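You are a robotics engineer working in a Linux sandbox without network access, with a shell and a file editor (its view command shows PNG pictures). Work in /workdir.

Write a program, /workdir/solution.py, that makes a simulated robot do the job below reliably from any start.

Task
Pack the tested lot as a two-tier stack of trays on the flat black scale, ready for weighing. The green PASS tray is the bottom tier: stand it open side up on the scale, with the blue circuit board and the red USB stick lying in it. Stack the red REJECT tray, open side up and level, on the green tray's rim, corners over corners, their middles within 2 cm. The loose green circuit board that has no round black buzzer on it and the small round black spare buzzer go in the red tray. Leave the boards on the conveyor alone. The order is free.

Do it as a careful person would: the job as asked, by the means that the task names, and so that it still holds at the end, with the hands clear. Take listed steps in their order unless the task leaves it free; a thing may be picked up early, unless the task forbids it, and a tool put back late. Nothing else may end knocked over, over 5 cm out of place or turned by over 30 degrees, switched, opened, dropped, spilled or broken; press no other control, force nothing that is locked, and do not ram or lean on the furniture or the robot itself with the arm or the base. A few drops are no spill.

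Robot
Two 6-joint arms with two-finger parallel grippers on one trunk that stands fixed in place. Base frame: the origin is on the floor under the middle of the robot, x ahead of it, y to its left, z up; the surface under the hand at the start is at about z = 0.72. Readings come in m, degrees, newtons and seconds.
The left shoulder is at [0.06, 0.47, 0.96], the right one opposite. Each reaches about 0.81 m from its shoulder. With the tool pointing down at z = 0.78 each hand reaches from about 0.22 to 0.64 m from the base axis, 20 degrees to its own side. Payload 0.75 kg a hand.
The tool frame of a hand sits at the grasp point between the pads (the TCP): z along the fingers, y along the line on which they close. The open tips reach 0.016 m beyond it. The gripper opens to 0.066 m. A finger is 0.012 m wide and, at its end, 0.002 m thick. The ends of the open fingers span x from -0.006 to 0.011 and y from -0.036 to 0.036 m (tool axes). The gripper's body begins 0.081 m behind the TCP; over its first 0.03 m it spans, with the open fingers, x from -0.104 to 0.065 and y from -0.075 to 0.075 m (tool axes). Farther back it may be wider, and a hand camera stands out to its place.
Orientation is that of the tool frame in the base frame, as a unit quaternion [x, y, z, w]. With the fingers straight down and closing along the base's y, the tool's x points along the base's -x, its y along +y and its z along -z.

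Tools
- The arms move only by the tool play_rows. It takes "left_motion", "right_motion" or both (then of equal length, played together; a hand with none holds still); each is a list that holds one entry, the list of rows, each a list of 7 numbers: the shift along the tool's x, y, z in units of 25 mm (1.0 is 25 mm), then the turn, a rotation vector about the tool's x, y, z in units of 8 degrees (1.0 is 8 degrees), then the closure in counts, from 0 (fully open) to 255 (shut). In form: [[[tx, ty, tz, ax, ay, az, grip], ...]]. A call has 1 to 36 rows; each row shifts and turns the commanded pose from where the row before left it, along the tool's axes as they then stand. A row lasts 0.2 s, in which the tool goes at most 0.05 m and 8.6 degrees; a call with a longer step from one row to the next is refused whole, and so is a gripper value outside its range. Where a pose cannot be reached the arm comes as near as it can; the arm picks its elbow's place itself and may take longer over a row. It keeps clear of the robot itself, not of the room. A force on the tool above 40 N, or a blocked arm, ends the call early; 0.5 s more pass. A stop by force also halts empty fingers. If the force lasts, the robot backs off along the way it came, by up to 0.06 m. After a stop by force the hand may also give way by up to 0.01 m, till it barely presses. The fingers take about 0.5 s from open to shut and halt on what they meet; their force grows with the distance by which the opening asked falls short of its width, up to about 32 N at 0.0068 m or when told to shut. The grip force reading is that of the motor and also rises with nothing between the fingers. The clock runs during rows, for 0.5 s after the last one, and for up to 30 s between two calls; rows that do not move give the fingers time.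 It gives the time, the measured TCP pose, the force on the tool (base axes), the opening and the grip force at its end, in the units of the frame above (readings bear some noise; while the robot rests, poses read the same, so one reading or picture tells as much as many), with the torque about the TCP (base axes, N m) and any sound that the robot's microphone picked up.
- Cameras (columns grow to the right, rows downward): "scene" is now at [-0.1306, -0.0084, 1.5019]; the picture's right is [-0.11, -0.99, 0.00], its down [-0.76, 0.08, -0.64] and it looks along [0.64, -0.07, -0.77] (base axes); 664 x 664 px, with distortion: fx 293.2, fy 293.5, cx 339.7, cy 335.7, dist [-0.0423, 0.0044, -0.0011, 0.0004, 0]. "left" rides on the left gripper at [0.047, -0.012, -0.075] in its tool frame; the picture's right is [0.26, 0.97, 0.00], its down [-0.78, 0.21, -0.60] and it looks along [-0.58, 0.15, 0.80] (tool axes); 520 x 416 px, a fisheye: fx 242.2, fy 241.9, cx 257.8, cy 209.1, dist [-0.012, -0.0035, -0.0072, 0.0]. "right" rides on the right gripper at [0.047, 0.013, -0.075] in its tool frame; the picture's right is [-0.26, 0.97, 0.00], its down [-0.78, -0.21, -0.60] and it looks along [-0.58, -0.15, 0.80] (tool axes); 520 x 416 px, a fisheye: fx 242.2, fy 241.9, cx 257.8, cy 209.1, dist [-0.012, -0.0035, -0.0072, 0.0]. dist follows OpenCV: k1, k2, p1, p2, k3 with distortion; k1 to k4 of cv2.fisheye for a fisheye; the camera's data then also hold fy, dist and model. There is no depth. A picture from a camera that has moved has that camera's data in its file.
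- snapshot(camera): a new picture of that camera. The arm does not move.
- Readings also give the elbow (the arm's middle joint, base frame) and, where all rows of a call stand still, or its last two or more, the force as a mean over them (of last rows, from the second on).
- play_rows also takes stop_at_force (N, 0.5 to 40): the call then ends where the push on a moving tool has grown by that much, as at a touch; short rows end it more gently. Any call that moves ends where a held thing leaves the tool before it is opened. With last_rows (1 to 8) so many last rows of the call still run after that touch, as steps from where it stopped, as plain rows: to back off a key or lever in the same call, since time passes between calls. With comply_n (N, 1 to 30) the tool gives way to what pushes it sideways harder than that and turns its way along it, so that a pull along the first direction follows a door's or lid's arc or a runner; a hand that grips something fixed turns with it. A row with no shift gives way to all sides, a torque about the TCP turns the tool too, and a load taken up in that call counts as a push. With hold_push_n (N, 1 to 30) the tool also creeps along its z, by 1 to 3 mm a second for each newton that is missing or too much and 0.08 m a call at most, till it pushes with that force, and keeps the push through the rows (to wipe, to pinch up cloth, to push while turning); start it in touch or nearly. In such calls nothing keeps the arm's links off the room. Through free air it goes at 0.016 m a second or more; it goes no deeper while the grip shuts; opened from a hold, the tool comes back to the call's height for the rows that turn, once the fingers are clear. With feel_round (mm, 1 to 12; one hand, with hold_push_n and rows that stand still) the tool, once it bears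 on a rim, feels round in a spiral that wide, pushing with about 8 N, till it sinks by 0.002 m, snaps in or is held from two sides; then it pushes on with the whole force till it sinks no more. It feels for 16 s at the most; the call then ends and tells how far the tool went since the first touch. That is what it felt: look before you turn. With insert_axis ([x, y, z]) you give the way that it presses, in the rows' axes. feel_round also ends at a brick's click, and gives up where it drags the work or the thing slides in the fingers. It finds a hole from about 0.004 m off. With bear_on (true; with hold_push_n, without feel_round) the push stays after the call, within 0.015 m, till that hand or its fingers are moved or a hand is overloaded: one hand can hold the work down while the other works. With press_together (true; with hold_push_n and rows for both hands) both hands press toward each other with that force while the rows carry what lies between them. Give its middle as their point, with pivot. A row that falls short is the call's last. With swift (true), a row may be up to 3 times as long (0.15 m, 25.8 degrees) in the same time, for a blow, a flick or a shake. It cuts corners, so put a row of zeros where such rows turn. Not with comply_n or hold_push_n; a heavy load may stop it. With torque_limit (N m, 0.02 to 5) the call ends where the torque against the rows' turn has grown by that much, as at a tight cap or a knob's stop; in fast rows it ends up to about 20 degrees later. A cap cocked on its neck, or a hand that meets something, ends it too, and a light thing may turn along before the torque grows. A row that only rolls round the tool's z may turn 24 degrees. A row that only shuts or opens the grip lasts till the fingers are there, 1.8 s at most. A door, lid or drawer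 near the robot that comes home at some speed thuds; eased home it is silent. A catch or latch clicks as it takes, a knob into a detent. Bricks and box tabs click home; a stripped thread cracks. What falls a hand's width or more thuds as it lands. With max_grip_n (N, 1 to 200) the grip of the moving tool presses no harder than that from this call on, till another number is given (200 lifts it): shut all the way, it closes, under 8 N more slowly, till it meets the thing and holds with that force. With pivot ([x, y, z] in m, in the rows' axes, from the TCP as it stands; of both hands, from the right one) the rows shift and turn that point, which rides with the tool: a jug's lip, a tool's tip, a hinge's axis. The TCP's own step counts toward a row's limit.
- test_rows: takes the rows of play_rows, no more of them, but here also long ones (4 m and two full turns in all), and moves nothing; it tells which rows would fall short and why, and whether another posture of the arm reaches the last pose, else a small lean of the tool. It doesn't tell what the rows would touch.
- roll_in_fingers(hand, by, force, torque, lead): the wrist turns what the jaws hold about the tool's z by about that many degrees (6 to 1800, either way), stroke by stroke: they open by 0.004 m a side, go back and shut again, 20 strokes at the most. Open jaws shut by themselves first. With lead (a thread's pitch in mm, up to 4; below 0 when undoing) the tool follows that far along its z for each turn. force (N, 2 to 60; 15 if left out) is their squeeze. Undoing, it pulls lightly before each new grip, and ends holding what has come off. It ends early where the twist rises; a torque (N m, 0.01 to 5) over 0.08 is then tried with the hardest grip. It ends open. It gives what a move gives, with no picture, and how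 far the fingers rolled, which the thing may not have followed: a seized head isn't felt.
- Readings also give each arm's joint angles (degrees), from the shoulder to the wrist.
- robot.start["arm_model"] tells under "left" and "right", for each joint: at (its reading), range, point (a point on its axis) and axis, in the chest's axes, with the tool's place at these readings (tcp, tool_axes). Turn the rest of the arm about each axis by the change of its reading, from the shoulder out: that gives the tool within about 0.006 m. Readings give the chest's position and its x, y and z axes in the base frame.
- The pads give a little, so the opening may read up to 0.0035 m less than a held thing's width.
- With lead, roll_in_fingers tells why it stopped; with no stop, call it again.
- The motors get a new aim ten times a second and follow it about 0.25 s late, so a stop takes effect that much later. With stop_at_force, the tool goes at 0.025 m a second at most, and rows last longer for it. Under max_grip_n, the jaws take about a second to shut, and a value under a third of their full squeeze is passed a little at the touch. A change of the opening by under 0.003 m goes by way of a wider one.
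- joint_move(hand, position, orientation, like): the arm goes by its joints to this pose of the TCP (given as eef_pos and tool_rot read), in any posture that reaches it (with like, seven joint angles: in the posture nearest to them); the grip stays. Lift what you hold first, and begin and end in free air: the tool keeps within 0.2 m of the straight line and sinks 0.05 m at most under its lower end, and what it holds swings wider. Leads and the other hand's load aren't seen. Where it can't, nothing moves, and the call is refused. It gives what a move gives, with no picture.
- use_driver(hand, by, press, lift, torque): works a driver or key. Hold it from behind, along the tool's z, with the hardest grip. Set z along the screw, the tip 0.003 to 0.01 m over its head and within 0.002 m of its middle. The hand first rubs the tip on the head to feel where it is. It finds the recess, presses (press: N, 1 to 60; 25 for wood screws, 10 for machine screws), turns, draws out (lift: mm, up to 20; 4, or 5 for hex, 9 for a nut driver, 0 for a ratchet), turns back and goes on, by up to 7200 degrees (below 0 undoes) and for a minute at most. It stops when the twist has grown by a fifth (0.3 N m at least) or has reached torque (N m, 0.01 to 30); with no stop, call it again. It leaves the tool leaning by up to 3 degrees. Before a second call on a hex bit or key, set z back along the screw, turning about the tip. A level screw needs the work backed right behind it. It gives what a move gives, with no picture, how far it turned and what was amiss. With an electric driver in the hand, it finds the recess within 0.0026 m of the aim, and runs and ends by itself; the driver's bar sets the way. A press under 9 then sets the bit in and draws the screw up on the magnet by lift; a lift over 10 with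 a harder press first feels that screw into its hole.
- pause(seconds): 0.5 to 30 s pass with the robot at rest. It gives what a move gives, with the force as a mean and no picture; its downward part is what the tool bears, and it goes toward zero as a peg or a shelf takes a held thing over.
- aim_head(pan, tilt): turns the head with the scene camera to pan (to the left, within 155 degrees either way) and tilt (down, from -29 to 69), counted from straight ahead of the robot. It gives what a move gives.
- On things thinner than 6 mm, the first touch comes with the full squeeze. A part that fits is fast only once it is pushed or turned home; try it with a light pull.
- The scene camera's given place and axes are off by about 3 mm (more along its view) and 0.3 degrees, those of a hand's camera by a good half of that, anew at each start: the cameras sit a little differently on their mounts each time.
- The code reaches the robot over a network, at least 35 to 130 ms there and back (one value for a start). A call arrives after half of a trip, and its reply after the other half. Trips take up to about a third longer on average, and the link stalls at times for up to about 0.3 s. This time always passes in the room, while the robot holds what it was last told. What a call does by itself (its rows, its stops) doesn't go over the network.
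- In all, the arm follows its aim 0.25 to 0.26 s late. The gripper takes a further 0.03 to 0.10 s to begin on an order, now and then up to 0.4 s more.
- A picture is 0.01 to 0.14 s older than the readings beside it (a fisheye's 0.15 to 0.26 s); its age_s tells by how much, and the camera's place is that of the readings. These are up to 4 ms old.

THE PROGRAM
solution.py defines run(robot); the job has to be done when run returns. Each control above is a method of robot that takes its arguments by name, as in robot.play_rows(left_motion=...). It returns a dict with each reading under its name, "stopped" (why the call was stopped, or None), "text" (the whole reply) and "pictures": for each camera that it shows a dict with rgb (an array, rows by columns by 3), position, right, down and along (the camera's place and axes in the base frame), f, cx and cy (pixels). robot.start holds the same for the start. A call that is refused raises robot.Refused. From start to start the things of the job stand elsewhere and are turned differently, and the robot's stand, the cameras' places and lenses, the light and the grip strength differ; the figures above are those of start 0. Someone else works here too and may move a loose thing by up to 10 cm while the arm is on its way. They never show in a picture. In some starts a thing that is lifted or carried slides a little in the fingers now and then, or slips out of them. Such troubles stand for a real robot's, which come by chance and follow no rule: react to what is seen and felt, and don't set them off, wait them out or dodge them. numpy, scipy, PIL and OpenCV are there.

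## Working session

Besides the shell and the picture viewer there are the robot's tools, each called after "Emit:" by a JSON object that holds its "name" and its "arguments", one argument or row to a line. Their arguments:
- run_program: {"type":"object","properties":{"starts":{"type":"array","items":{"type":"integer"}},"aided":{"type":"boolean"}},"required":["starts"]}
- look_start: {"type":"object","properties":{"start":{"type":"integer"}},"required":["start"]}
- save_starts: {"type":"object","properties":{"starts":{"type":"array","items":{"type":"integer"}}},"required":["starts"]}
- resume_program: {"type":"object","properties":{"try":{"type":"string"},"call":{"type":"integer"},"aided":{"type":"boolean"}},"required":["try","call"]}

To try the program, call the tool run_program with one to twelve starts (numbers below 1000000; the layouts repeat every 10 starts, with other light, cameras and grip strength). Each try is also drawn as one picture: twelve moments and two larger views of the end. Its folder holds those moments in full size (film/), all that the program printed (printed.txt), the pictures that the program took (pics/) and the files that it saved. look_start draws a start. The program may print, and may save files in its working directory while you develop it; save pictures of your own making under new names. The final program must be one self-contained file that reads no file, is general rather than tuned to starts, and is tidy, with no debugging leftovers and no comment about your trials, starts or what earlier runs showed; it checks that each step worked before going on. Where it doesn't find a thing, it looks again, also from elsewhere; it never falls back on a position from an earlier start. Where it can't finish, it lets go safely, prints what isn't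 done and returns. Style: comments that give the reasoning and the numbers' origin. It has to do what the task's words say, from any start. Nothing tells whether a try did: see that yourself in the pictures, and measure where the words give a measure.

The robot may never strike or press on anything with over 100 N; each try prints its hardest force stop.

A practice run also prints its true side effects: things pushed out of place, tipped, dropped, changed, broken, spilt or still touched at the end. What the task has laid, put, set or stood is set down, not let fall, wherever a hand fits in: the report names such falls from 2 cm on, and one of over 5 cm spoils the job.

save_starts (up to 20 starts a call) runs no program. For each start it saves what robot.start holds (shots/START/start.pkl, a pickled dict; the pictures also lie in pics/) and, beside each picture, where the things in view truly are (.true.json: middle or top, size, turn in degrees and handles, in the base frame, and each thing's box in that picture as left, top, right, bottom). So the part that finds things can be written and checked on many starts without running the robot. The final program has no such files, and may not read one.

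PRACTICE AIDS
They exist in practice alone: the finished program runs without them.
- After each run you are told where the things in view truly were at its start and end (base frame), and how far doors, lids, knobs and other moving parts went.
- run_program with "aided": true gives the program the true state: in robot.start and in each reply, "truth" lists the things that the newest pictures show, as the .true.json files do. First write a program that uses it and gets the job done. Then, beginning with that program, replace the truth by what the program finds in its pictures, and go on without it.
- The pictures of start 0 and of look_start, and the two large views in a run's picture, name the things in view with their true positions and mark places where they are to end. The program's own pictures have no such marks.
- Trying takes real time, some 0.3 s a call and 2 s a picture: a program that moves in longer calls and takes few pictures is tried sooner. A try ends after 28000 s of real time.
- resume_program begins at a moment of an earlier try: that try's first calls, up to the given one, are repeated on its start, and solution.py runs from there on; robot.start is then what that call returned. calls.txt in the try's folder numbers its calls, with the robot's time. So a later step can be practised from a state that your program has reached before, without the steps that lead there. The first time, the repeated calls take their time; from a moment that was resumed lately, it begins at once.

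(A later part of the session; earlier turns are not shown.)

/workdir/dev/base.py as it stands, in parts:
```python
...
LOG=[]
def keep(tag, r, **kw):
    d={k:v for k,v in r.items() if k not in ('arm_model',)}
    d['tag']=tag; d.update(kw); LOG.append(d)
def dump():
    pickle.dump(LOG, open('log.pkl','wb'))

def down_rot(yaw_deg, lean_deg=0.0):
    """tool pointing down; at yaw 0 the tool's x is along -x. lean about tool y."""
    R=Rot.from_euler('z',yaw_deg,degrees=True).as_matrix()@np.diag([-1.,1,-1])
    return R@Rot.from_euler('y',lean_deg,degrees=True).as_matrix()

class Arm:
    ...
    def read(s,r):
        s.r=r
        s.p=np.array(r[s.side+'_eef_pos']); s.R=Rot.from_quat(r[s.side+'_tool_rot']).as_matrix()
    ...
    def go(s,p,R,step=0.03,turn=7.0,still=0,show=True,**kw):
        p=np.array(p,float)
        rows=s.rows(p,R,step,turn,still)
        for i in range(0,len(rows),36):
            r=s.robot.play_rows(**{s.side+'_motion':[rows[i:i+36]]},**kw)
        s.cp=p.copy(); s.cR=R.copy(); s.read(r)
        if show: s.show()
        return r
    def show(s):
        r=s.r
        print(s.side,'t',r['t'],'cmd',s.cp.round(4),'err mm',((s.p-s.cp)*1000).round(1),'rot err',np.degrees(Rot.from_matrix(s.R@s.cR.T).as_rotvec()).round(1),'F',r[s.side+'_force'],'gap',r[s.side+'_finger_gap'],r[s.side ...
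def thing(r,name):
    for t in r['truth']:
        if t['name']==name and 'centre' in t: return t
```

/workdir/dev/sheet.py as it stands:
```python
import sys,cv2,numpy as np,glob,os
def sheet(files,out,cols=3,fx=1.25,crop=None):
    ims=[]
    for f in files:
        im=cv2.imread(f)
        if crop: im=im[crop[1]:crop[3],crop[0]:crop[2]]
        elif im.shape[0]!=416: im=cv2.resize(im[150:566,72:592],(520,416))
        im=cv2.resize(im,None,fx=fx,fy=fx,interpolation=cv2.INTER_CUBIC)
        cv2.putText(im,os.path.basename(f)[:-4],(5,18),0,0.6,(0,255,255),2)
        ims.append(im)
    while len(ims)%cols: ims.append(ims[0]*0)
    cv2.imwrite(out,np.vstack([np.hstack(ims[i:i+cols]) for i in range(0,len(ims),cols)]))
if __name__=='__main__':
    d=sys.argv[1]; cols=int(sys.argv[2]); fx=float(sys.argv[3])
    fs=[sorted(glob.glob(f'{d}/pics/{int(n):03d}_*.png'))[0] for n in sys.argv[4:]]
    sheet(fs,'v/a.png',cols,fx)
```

View /workdir/v/a.png

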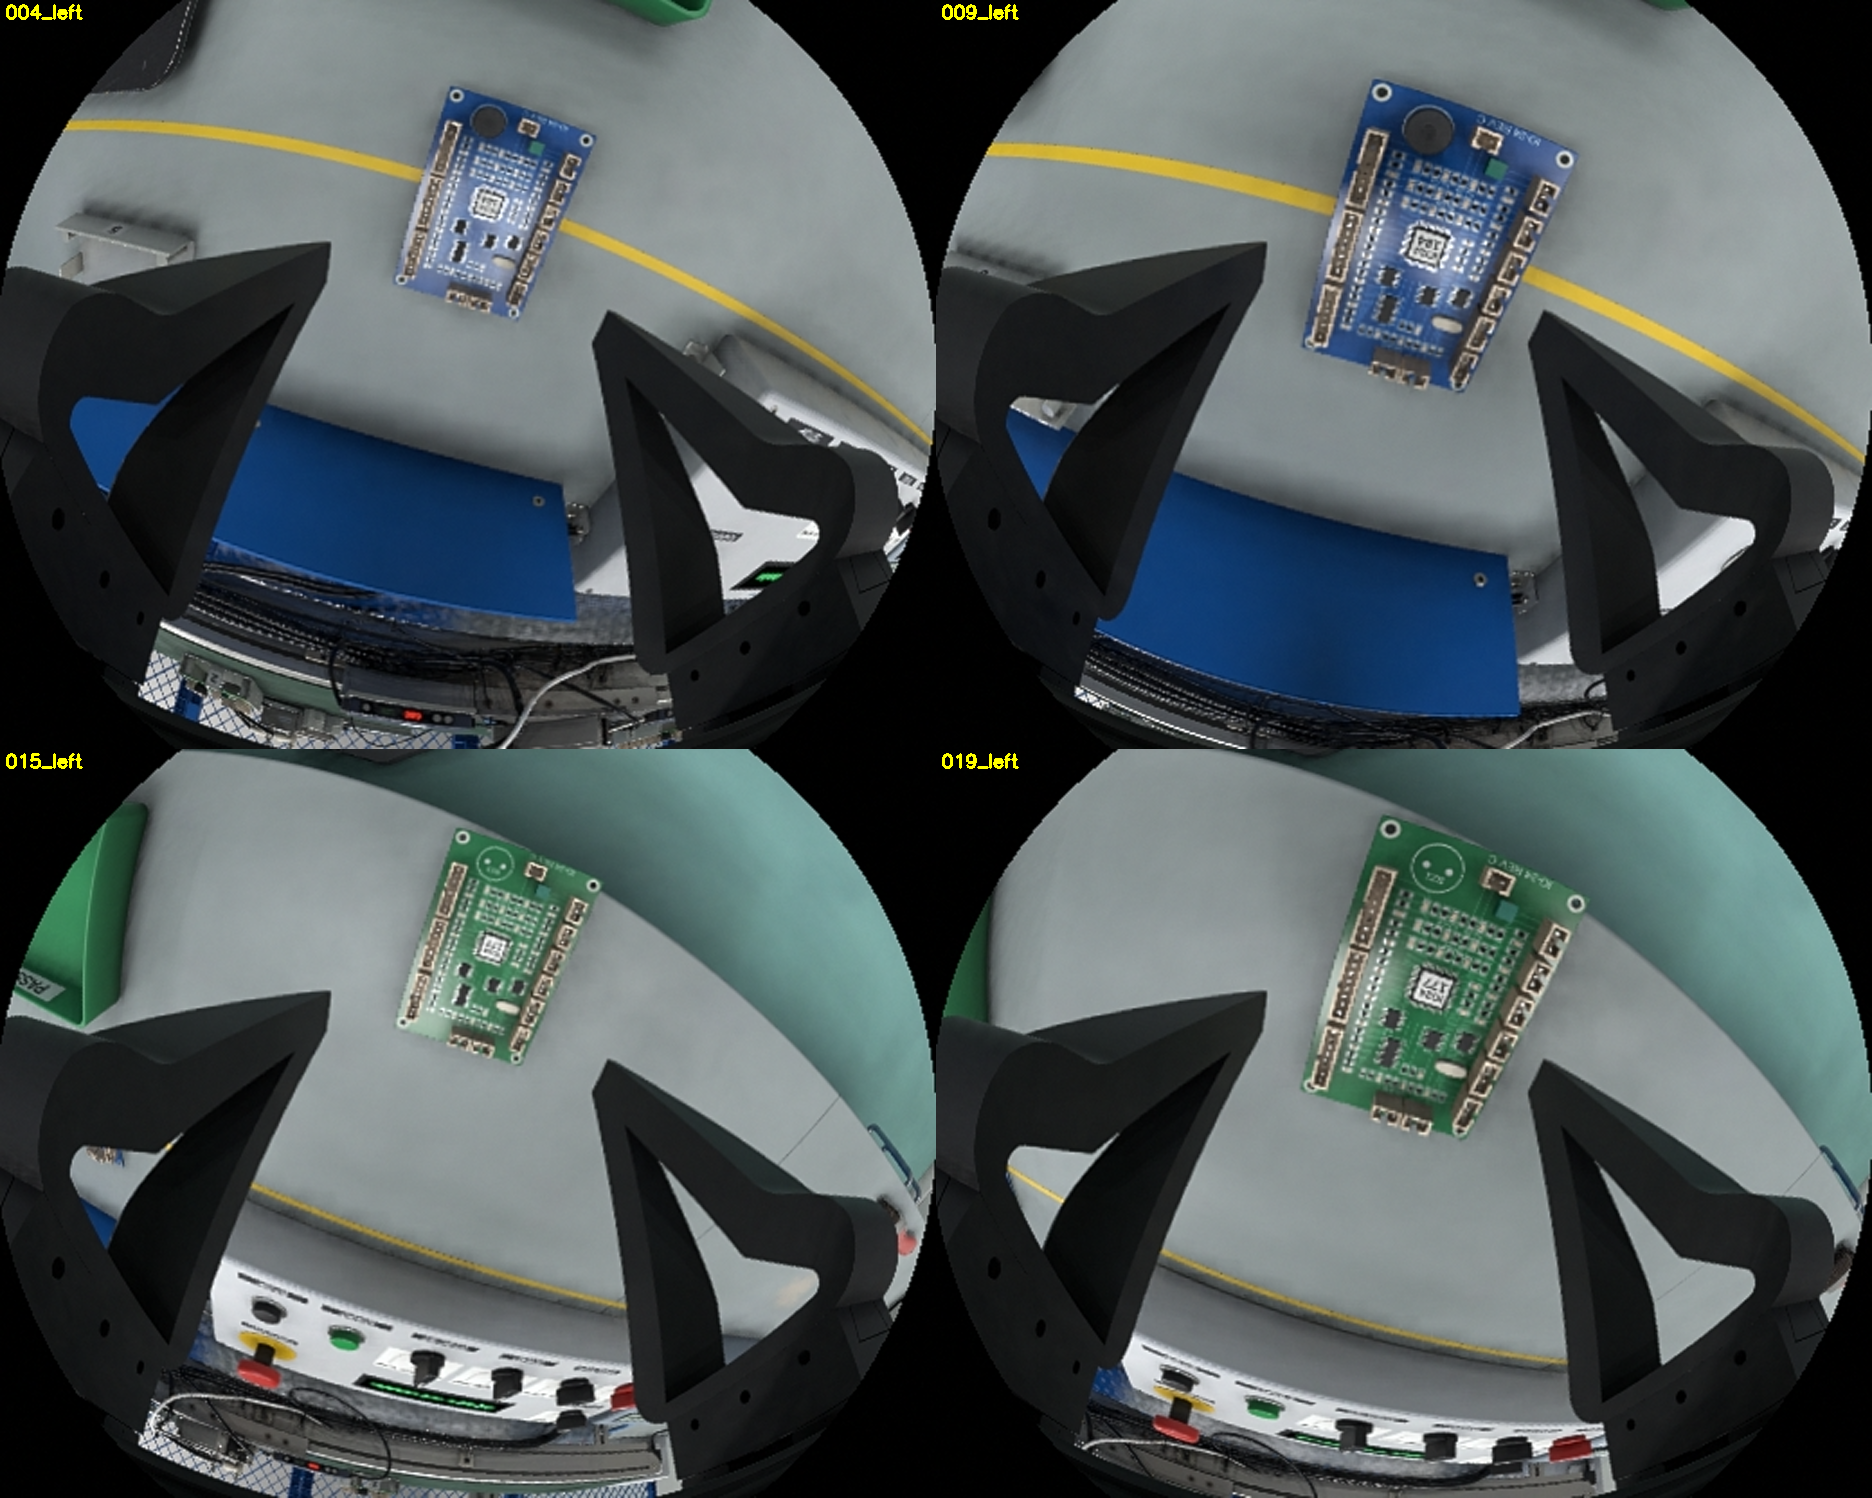

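```bash
cd /workdir; python3 dev/sheet.py runs/002_start0 3 1.25 23 25 29 32 34 40 46 51 53
```

```text
(no output)
```

View /workdir/v/a.png

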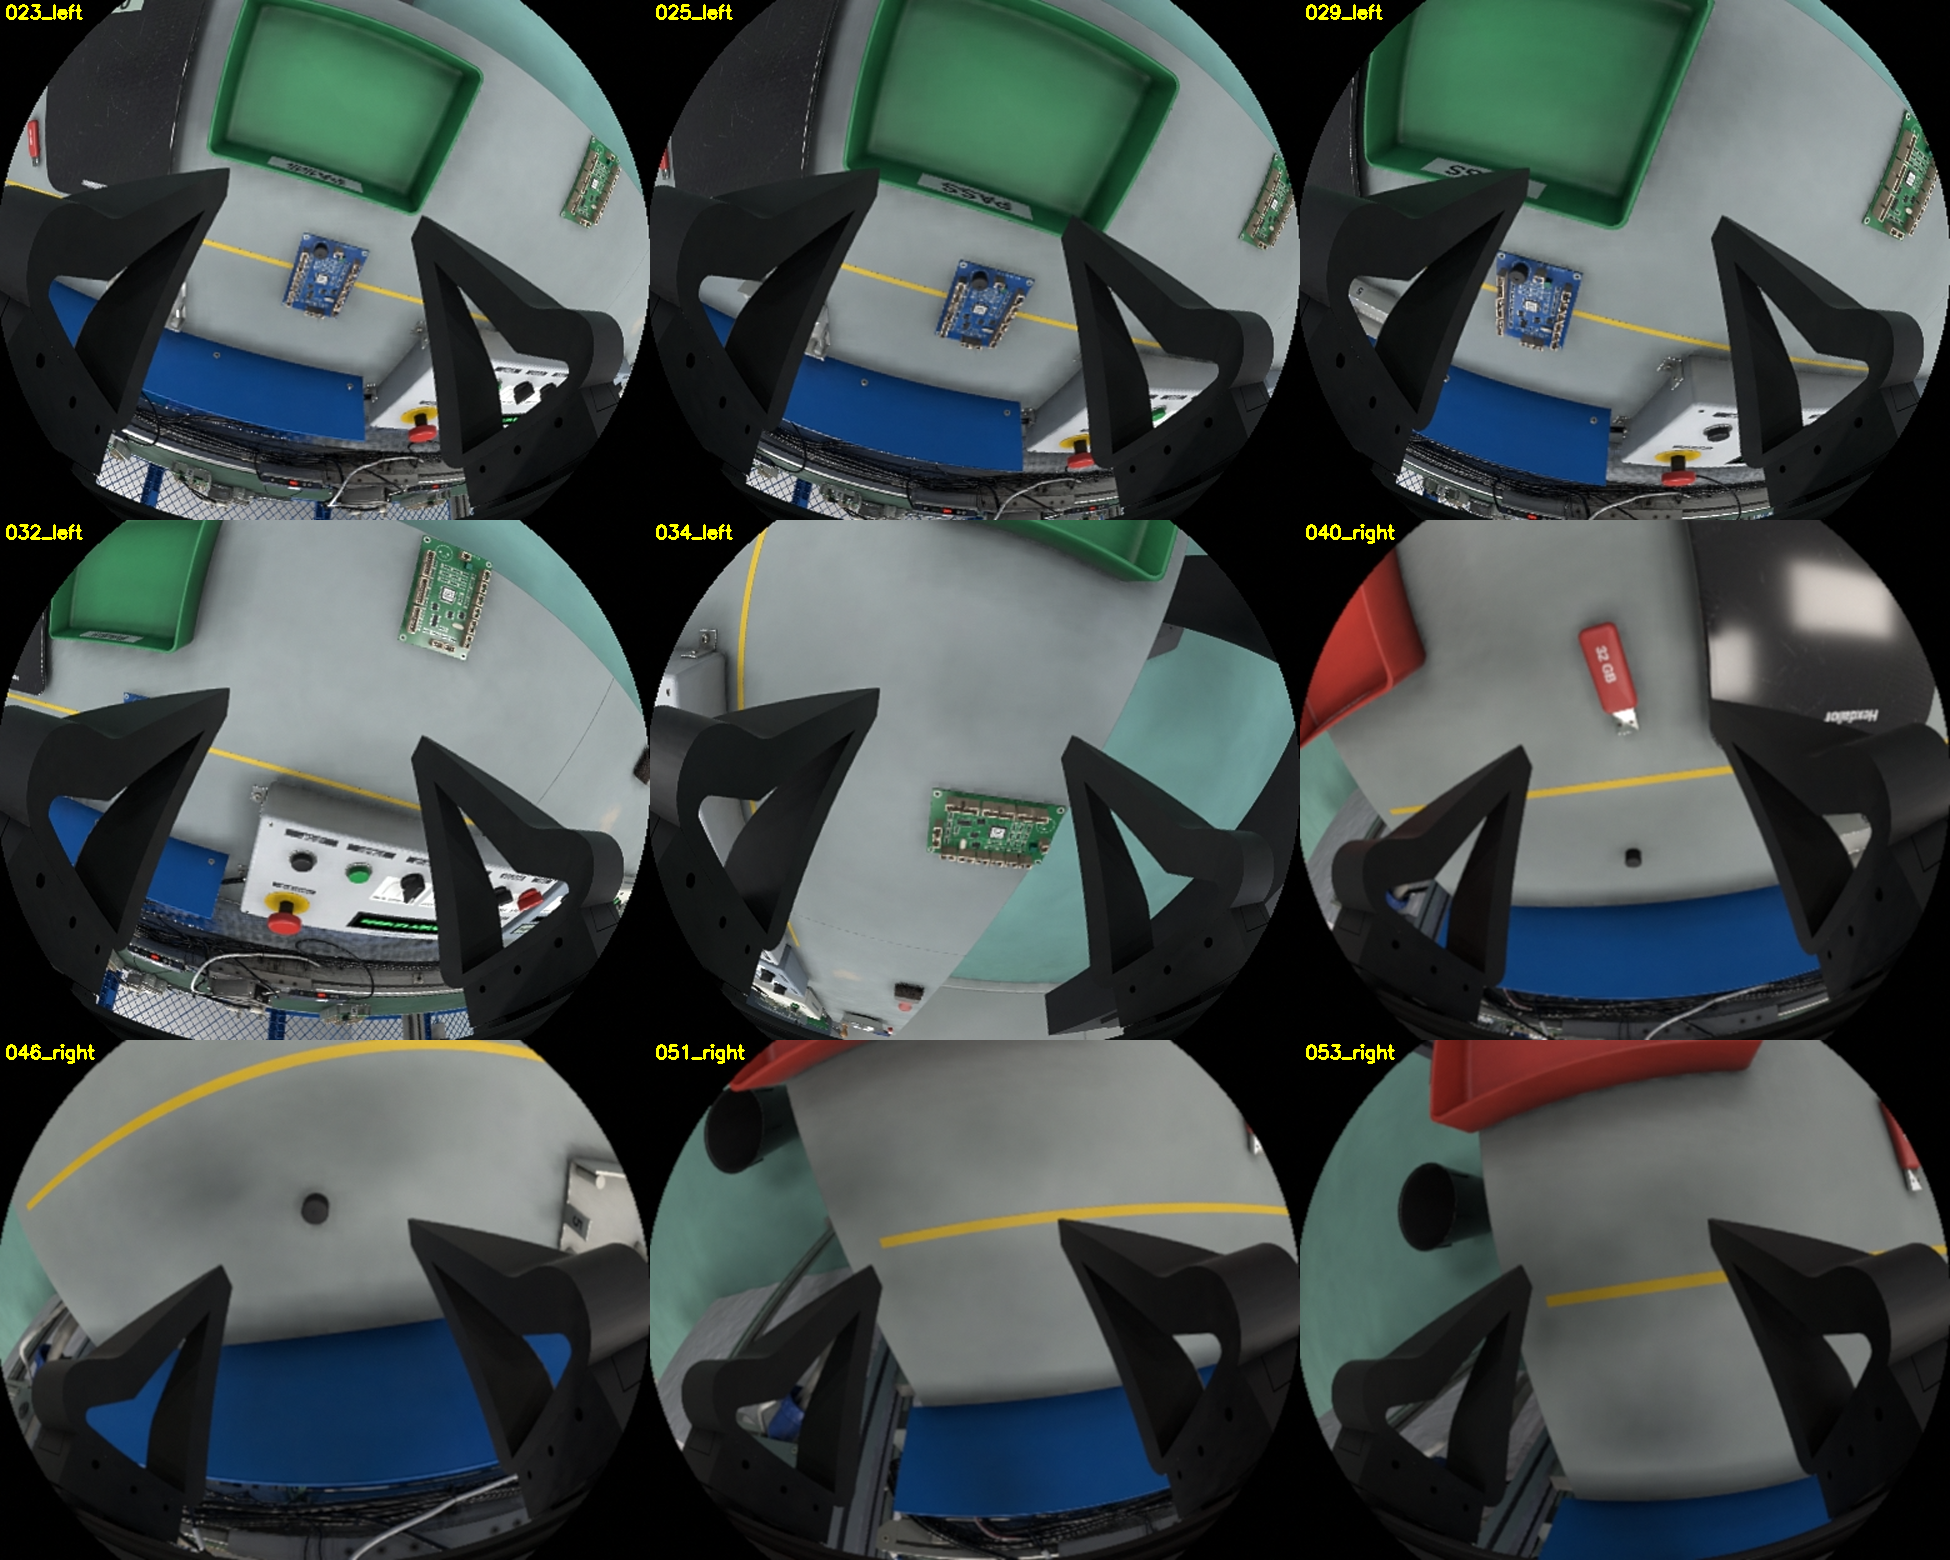

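View /workdir/runs/002_start0/film.png

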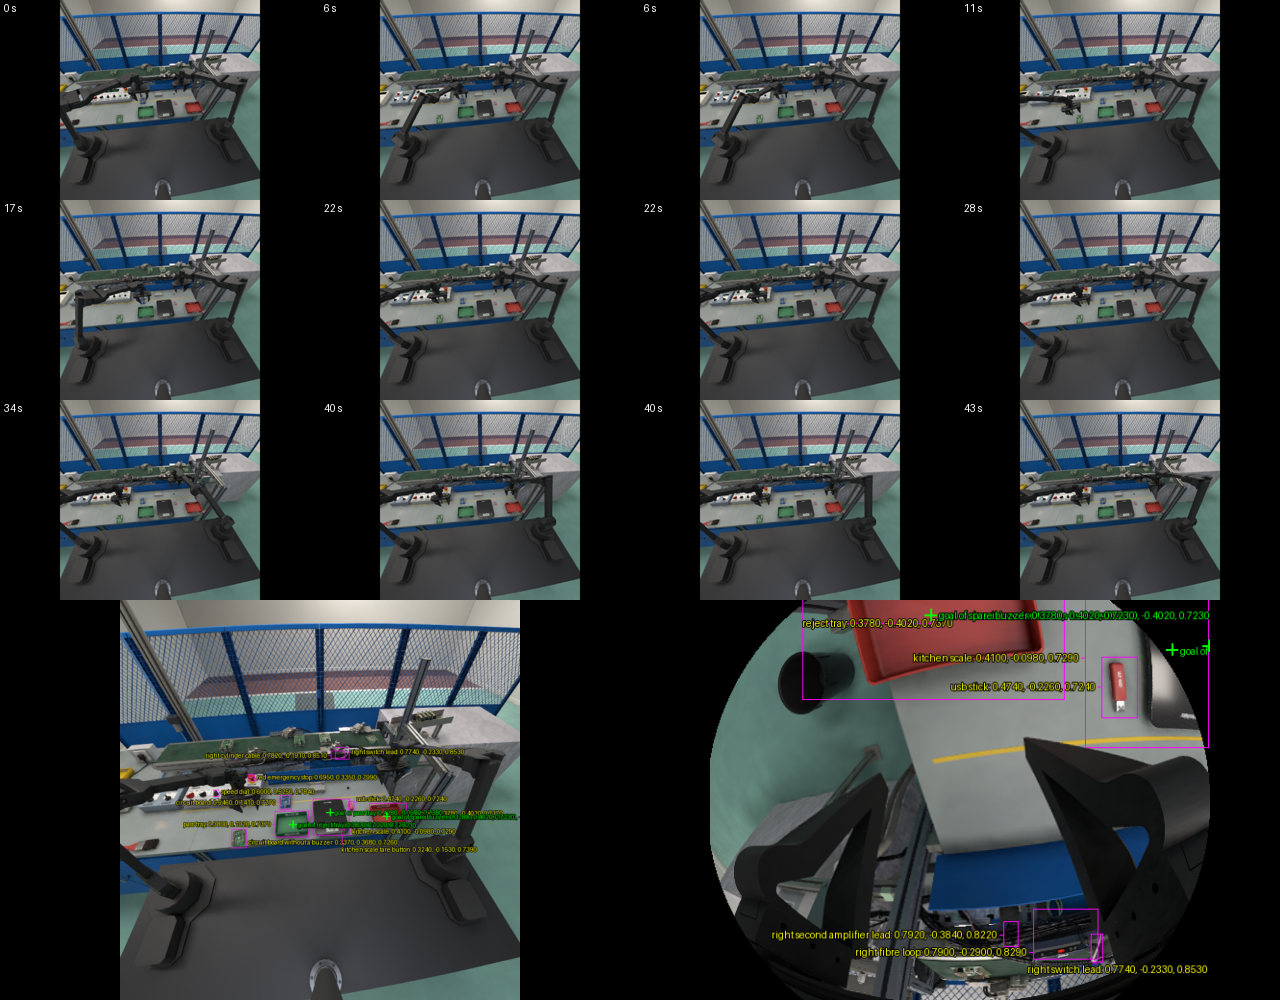

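```bash
cd /workdir; ls runs/002_start0/film; python3 -c "
import cv2,numpy as np
d='runs/002_start0/pics/'
a=cv2.imread(d+'053_right.png')[0:110,80:400]; b=cv2.imread(d+'029_left.png')[90:200,30:350]; c=cv2.imread(d+'015_left.png')[50:160,0:320]
im=np.vstack([a,b,c]); im=(255*(im/255.)**0.7).astype(np.uint8)
cv2.imwrite('v/b.png',cv2.resize(im,None,fx=3.5,fy=3.5,interpolation=cv2.INTER_CUBIC))"
```

```text
00_0s.png
01_6s.png
02_6s.png
03_11s.png
04_17s.png
05_22s.png
06_22s.png
07_28s.png
08_34s.png
09_40s.png
10_40s.png
11_43s.png
```

View /workdir/v/b.png

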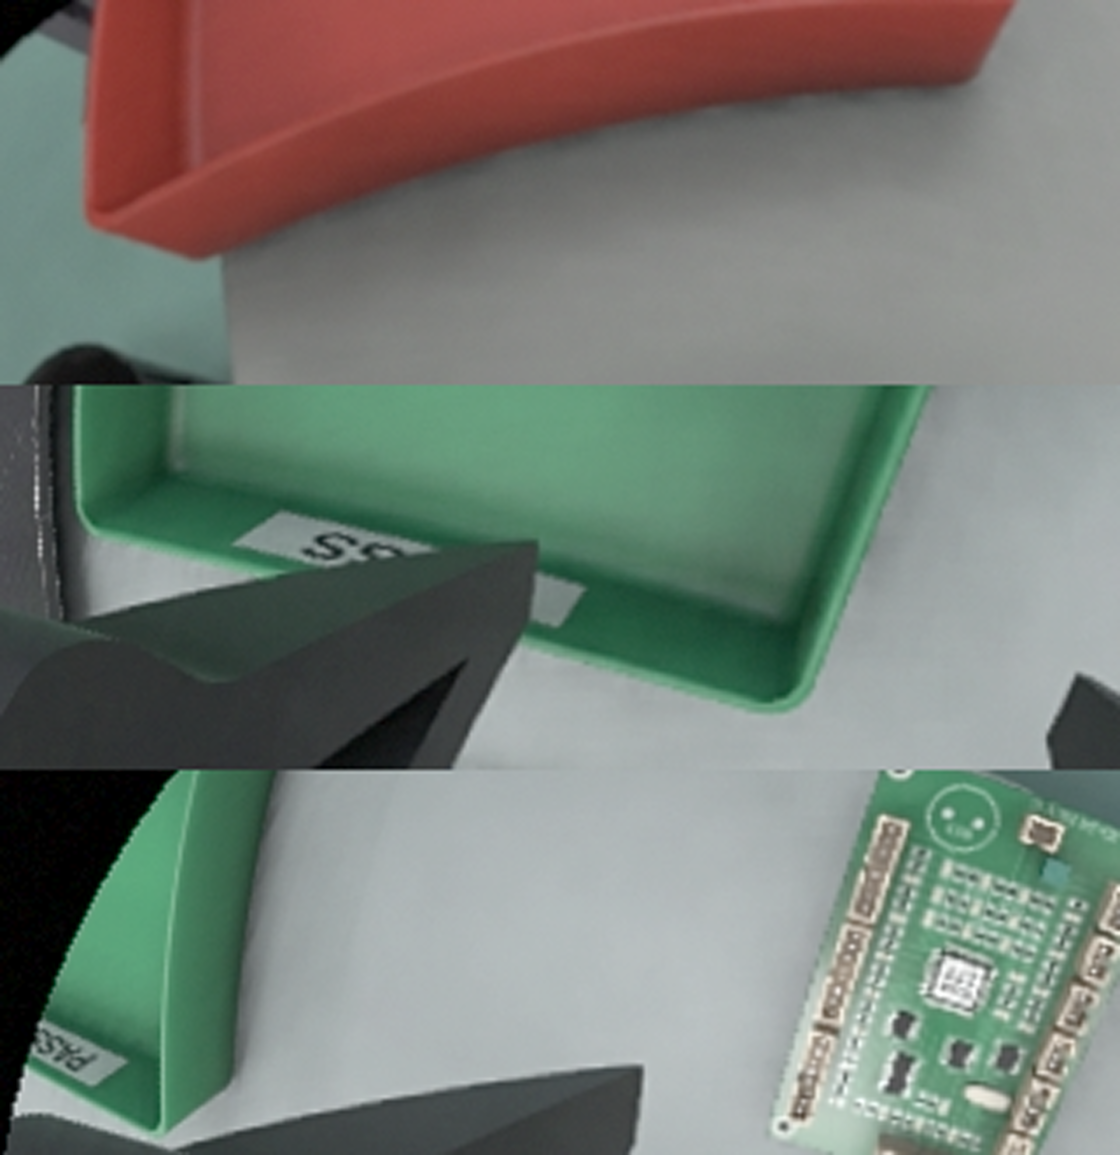

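```bash
cd /workdir; cat > dev/geo.py <<'E'
import numpy as np, cv2, pickle
from scipy.spatial.transform import Rotation as Rot
from scipy.optimize import least_squares
def T_(R,p):
    T=np.eye(4); T[:3,:3]=R; T[:3,3]=p; return T
def ortho(M):
    u,_,vt=np.linalg.svd(M); return u@vt
def camT(c): return T_(ortho(np.column_stack([c['right'],c['down'],c['along']])),c['position'])
def proj(c,P,T=None):
    T=camT(c) if T is None else T
    X=(np.asarray(P,float)-T[:3,3])@T[:3,:3]
    k=c['dist']
    if c['model']=='fisheye':
        r=np.hypot(X[...,0],X[...,1])+1e-12; th=np.arctan2(r,X[...,2]); t2=th*th
        s=th*(1+t2*(k[0]+t2*(k[1]+t2*(k[2]+t2*k[3]))))/r
        x,y=X[...,0]*s,X[...,1]*s
    else:
        a,b=X[...,0]/X[...,2],X[...,1]/X[...,2]; r2=a*a+b*b
        s=1+r2*(k[0]+r2*(k[1]+r2*k[4]))
        x=a*s+2*k[2]*a*b+k[3]*(r2+2*a*a); y=b*s+k[2]*(r2+2*b*b)+2*k[3]*a*b
    return np.stack([c['f']*x+c['cx'],c['fy']*y+c['cy']],-1)
def plane_view(c,To,w,h,res,T=None):
    xs=np.arange(-w/2,w/2+1e-9,res); ys=np.arange(-h/2,h/2+1e-9,res)
    X,Y=np.meshgrid(xs,-ys); P=np.stack([X,Y,0*X],-1)@To[:3,:3].T+To[:3,3]
    uv=proj(c,P,T).astype(np.float32)
    return cv2.remap(c['rgb'],uv[...,0],uv[...,1],cv2.INTER_CUBIC)
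def Rz(d): return Rot.from_euler('z',d,degrees=True).as_matrix()
class Kin:
    def __init__(s,m,chest=(0,0,0.96)):
        idx=[0,1,3,4,5,6]
        s.at=np.radians(np.array(m['at'])[idx]); s.pt=np.array(m['point'])[idx]+chest
        s.ax=np.array(m['axis'])[idx]; s.ax/=np.linalg.norm(s.ax,axis=1)[:,None]
        s.T0=T_(ortho(np.array(m['tool_axes']).T),np.array(m['tcp'])+chest)
    def fk(s,q,jac=False):
        T=np.eye(4); A=[];P=[]
        for a,p,d in zip(s.ax,s.pt,q-s.at):
            A.append(T[:3,:3]@a);P.append(T[:3,:3]@p+T[:3,3])
            R=Rot.from_rotvec(a*d).as_matrix(); T=T@T_(R,p-R@p)
        T=T@s.T0
        if not jac: return T
        A=np.array(A);P=np.array(P)
        return T,np.vstack([np.cross(A,T[:3,3]-P).T,A.T])
    def ik(s,Tg,q):
        q=q.copy()
        for i in range(50):
            T,J=s.fk(q,True); e=diff(Tg,T)
            if np.abs(e).max()<1e-7: break
            d=np.linalg.solve(J.T@J+1e-6*np.eye(6),J.T@e); q+=d*min(1,0.3/np.abs(d).max())
        return q
def diff(A,B): return np.r_[A[:3,3]-B[:3,3],Rot.from_matrix(A[:3,:3]@B[:3,:3].T).as_rotvec()]
def readT(r,side): return T_(Rot.from_quat(r[side+'_tool_rot']).as_matrix(),r[side+'_eef_pos'])
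def readq(r,side): return np.radians(np.array(r[side+'_joint angles'])[[0,1,3,4,5,6]])
E
cat > dev/a1.py <<'E'
from geo import *
np.set_printoptions(precision=2,suppress=True,linewidth=170)
log=pickle.load(open('../runs/002_start0/log.pkl','rb')); st=pickle.load(open('../shots/0/start.pkl','rb'))
K={s:Kin(st['arm_model'][s]) for s in ['left','right']}
ims=[]
for r in log[1:]:
    side=list(r['pictures'])[0]; k=K[side]; q=readq(r,side); T=readT(r,side)
    e=diff(k.fk(q),T); qc=k.ik(T_(r['cR'],r['cp']),q); qm=k.ik(T,q)
    c=r['pictures'][side]; M=np.linalg.inv(T)@camT(c)
    print(r['tag'],'fk err',e[:3]*1000,np.degrees(e[3:]),'q-qc',np.degrees(q-qc),'mount',M[:3,3]*1000, c['age_s'])
    if r['tag'][:4] in('blue','gree'):
        n='circuit board' if r['tag'][0]=='b' else 'circuit board without a buzzer'
        o=[t for t in log[0]['truth'] if t['name']==n][0]
        To=T_(Rz(o['yaw']),[o['centre'][0],o['centre'][1],0.723])
        im=plane_view(c,To,0.1,0.15,0.00025).copy()
        cv2.rectangle(im,(200-124,300-188),(200+124,300+188),(255,0,0),1); ims.append(im)
cv2.imwrite('../v/a.png',np.vstack([np.hstack(ims[:4]),np.hstack(ims[4:])])[...,::-1])
E
cd dev; python3 a1.py
```

```text
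Traceback (most recent call last):
  File "/workdir/dev/a1.py", line 7, in <module>
    side=list(r['pictures'])[0]; k=K[side]; q=readq(r,side); T=readT(r,side)
                                              ~~~~~^^^^^^^^
  File "/workdir/dev/geo.py", line 52, in readq
    def readq(r,side): return np.radians(np.array(r[side+'_joint angles'])[[0,1,3,4,5,6]])
                                                  ~^^^^^^^^^^^^^^^^^^^^^^
KeyError: 'left_joint angles'
```

View /workdir/v/a.png

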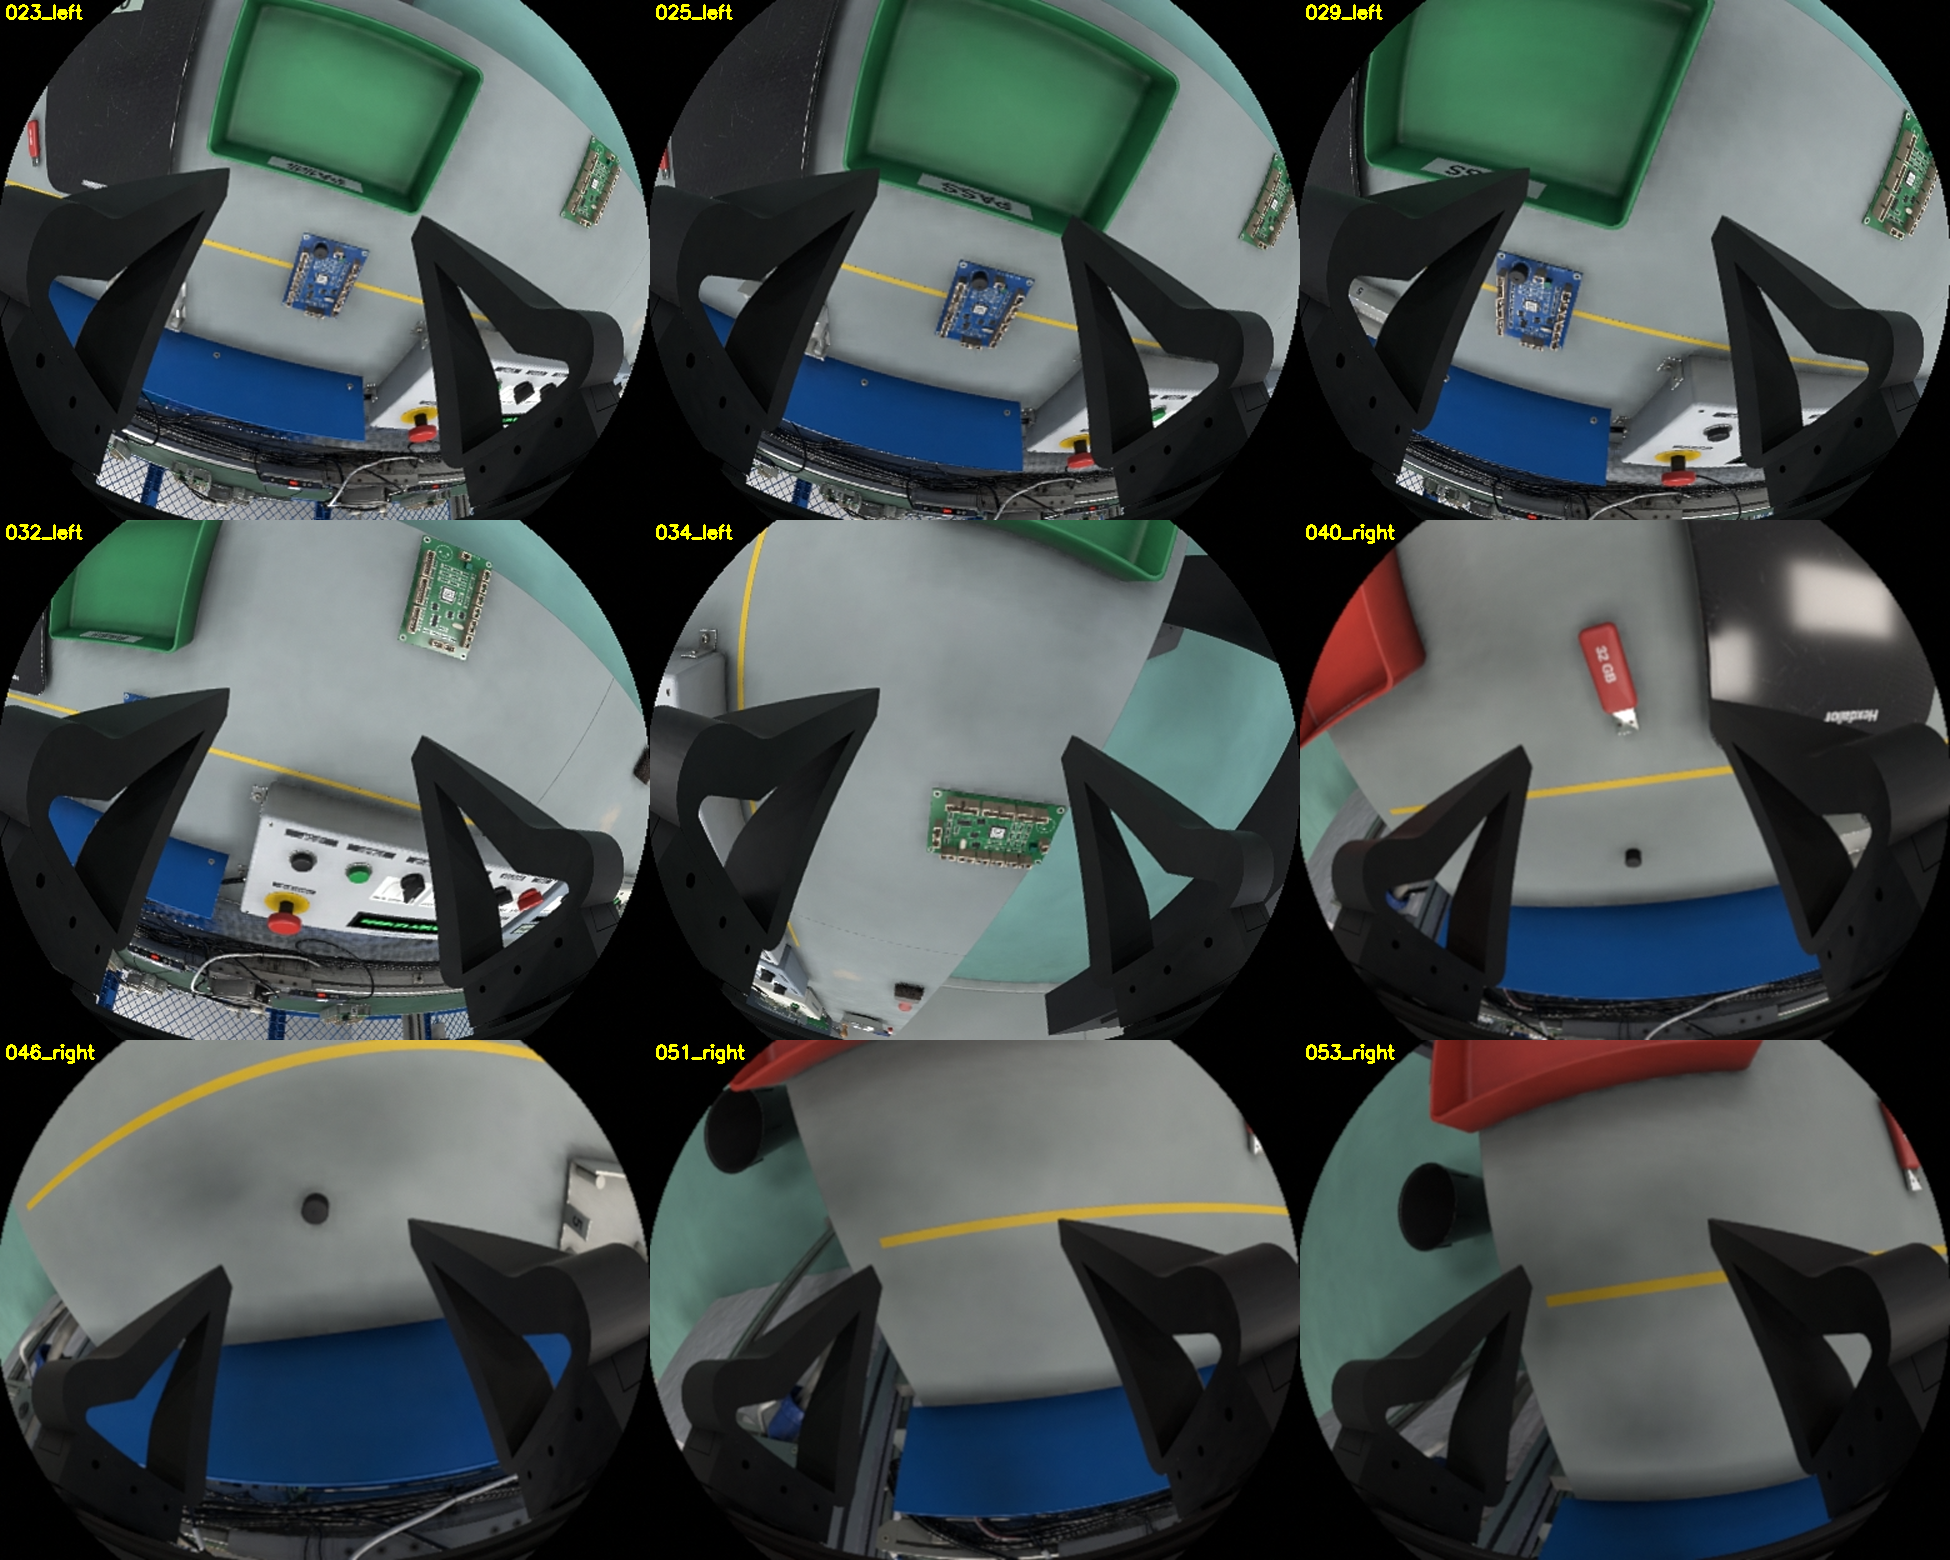

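```bash
cd /workdir/dev; cat > a1.py <<'E'
from geo import *
np.set_printoptions(precision=2,suppress=True,linewidth=170)
log=pickle.load(open('../runs/002_start0/log.pkl','rb')); st=pickle.load(open('../shots/0/start.pkl','rb'))
print(log[1].keys())
K={s:Kin(st['arm_model'][s]) for s in ['left','right']}
M={s:np.linalg.inv(readT(st,s))@camT(st['pictures'][s]) for s in K}
Q={s:readq(st,s) for s in K}
ims=[]
for r in log[1:]:
    side=list(r['pictures'])[0]; k=K[side];c=r['pictures'][side]; T=camT(c)@np.linalg.inv(M[side])
    q=k.ik(T,Q[side]); qc=k.ik(T_(r['cR'],r['cp']),q)
    print(r['tag'],'q',np.degrees(q),'q-qc',np.degrees(q-qc), c['age_s'])
    if r['tag'][:4] in('blue','gree'):
        n='circuit board' if r['tag'][0]=='b' else 'circuit board without a buzzer'
        o=[t for t in log[0]['truth'] if t['name']==n][0]
        To=T_(Rz(o['yaw']),[o['centre'][0],o['centre'][1],0.723])
        im=plane_view(c,To,0.1,0.15,0.00033).copy()
        cv2.rectangle(im,(151-94,227-142),(151+94,227+142),(255,0,0),1); ims.append(im)
cv2.imwrite('../v/a.png',np.vstack([np.hstack(ims[:4]),np.hstack(ims[4:])])[...,::-1])
E
python3 a1.py
```

```text
dict_keys(['stopped', 'text', 'taken', 'truth', 'pictures', 'tag', 'cp', 'cR'])
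blue0.87 q [34.08 58.   30.89  0.39 90.42 34.96] q-qc [-0.02 -0.53  0.17  0.36 -0.37 -0.09] 0.177
blue0.82 q [34.04 59.28 37.33  0.42 82.6  34.87] q-qc [-0.06 -0.66 -0.2   0.39  0.02 -0.18] 0.178
blue0.78 q [34.05 62.19 39.29  0.42 77.75 34.87] q-qc [-0.05 -0.57 -0.4   0.39  0.16 -0.18] 0.2
blue0.765 q [34.05 63.59 39.45  0.4  76.19 34.88] q-qc [-0.05 -0.51 -0.47  0.37  0.18 -0.16] 0.199
green0.87 q [ 20.3    1.46 128.34   0.87  51.03  27.43] q-qc [ 0.09  0.85 -0.26  0.85  0.2  -0.72] 0.186
green0.82 q [ 20.25   7.12 131.35   0.84  40.56  27.48] q-qc [ 0.03 -0.99 -0.27  0.81  0.25 -0.66] 0.175
green0.78 q [ 20.22  14.18 132.59   1.03  32.21  27.51] q-qc [ 0.   -0.99 -0.19  0.99  0.12 -0.63] 0.173
green0.765 q [ 20.24  17.15 132.64   1.17  29.19  27.4 ] q-qc [ 0.02 -0.86 -0.28  1.13  0.07 -0.73] 0.186
gt0.87 q [46.29 35.41 73.33  0.19 71.08 46.36] q-qc [-0.15 -0.56  0.21  0.16  0.14 -0.02] 0.197
gt0.82 q [46.37 39.53 75.21  0.17 64.72 46.47] q-qc [-0.07 -0.46 -0.87  0.13  0.76  0.1 ] 0.186
gt0.82 q [39.65 32.35 92.78  0.19 56.17 39.54] q-qc [ 0.2   1.61 -0.46  0.15  0.11  0.16] 0.196
gt0.795 q [39.6  32.73 93.69  0.22 52.68 39.46] q-qc [ 0.15 -0.77 -0.3   0.18  0.13  0.07] 0.196
gtside q [ 25.52  13.81 105.09   0.49  61.63  25.26] q-qc [-0.12  1.31 -0.29  0.47 -0.53 -0.32] 0.18
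gtside q [ 31.81  21.07 113.81   0.46  44.09 121.36] q-qc [ 0.07 -1.02 -0.12  0.41  0.14 -0.29] 0.192
usb stick0.85 q [30.51 31.71 83.99  0.25 64.45 30.22] q-qc [ 0.   -0.71  0.38  0.23  0.43 -0.23] 0.176
usb stick0.78 q [30.44 38.82 85.52  0.3  55.17 30.08] q-qc [-0.07 -0.59 -0.58  0.28  0.64 -0.37] 0.197
spare buzzer0.85 q [22.65 68.07 14.87  0.36 96.92 22.65] q-qc [-0.06  0.5  -1.78  0.34  1.1  -0.01] 0.203
spare buzzer0.78 q [22.69 68.78 27.01  0.36 84.14 22.59] q-qc [-0.02  0.54 -1.69  0.34  1.04 -0.06] 0.2
rt q [ 8.33 38.12 88.09  0.6  53.12  7.87] q-qc [ 0.06 -0.68 -0.4   0.6   0.37 -0.34] 0.199
rt q [ 7.26 55.72 57.98  3.21 90.74  6.26] q-qc [ 0.24 -0.47  0.28  0.25 -0.25 -0.1 ] 0.186
```

View /workdir/v/a.png

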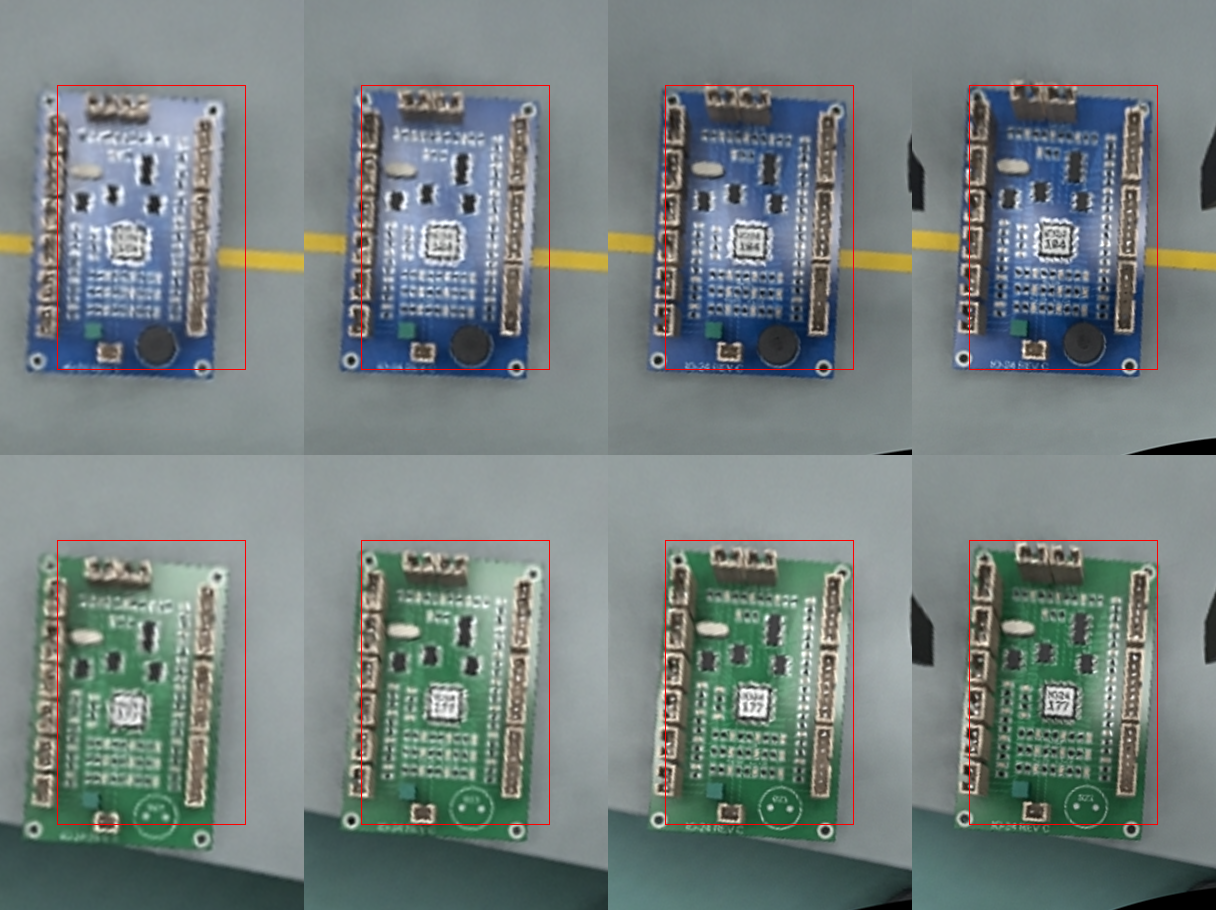

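```bash
cd /workdir; cat > dev/e2.py <<'E'
def run(robot):
    L=Arm(robot,'left'); st=robot.start; keep('start',st); LOG[0]['arm_model']=st['arm_model']
    K=Kin(st['arm_model']['left'])
    try:
        b=thing(st,'circuit board'); c=np.array(b['centre']); yaw=(b['yaw']+180)%180-90
        R=down_rot(yaw); p=np.array([c[0],c[1],0.87])
        r=robot.joint_move(hand='left',position=list(p),orientation=list(Rot.from_matrix(R).as_quat()))
        print(r['text']); L.cp=p; L.cR=R; L.read(r); L.show()
        r=robot.pause(seconds=1); L.read(r); L.show()
        r=L.go([c[0],c[1],0.785],R)
        q0=K.ik(T_(R,L.cp),readq(r,'left'))
        for j,st_ in enumerate([0.3,0.5,0.5,0.6,0.6,0.6]):
            for k in [1,2,3,4,3,2,1,0,-1,-2,-3,-2,-1,0]:
                q=q0.copy(); q[j]+=np.radians(k*st_)*(-1 if j in(1,2) else 1); T=K.fk(q)
                r=L.go(T[:3,3],T[:3,:3],show=False,still=1)
                s=robot.snapshot(camera='left'); keep(f'j{j}',r,qc=q,pictures=s['pictures'])
        r=L.go([c[0],c[1],0.80],R)
    finally:
        dump()
E
cat dev/geo.py dev/base.py dev/e2.py > solution.py
```

```text
(no output)
```

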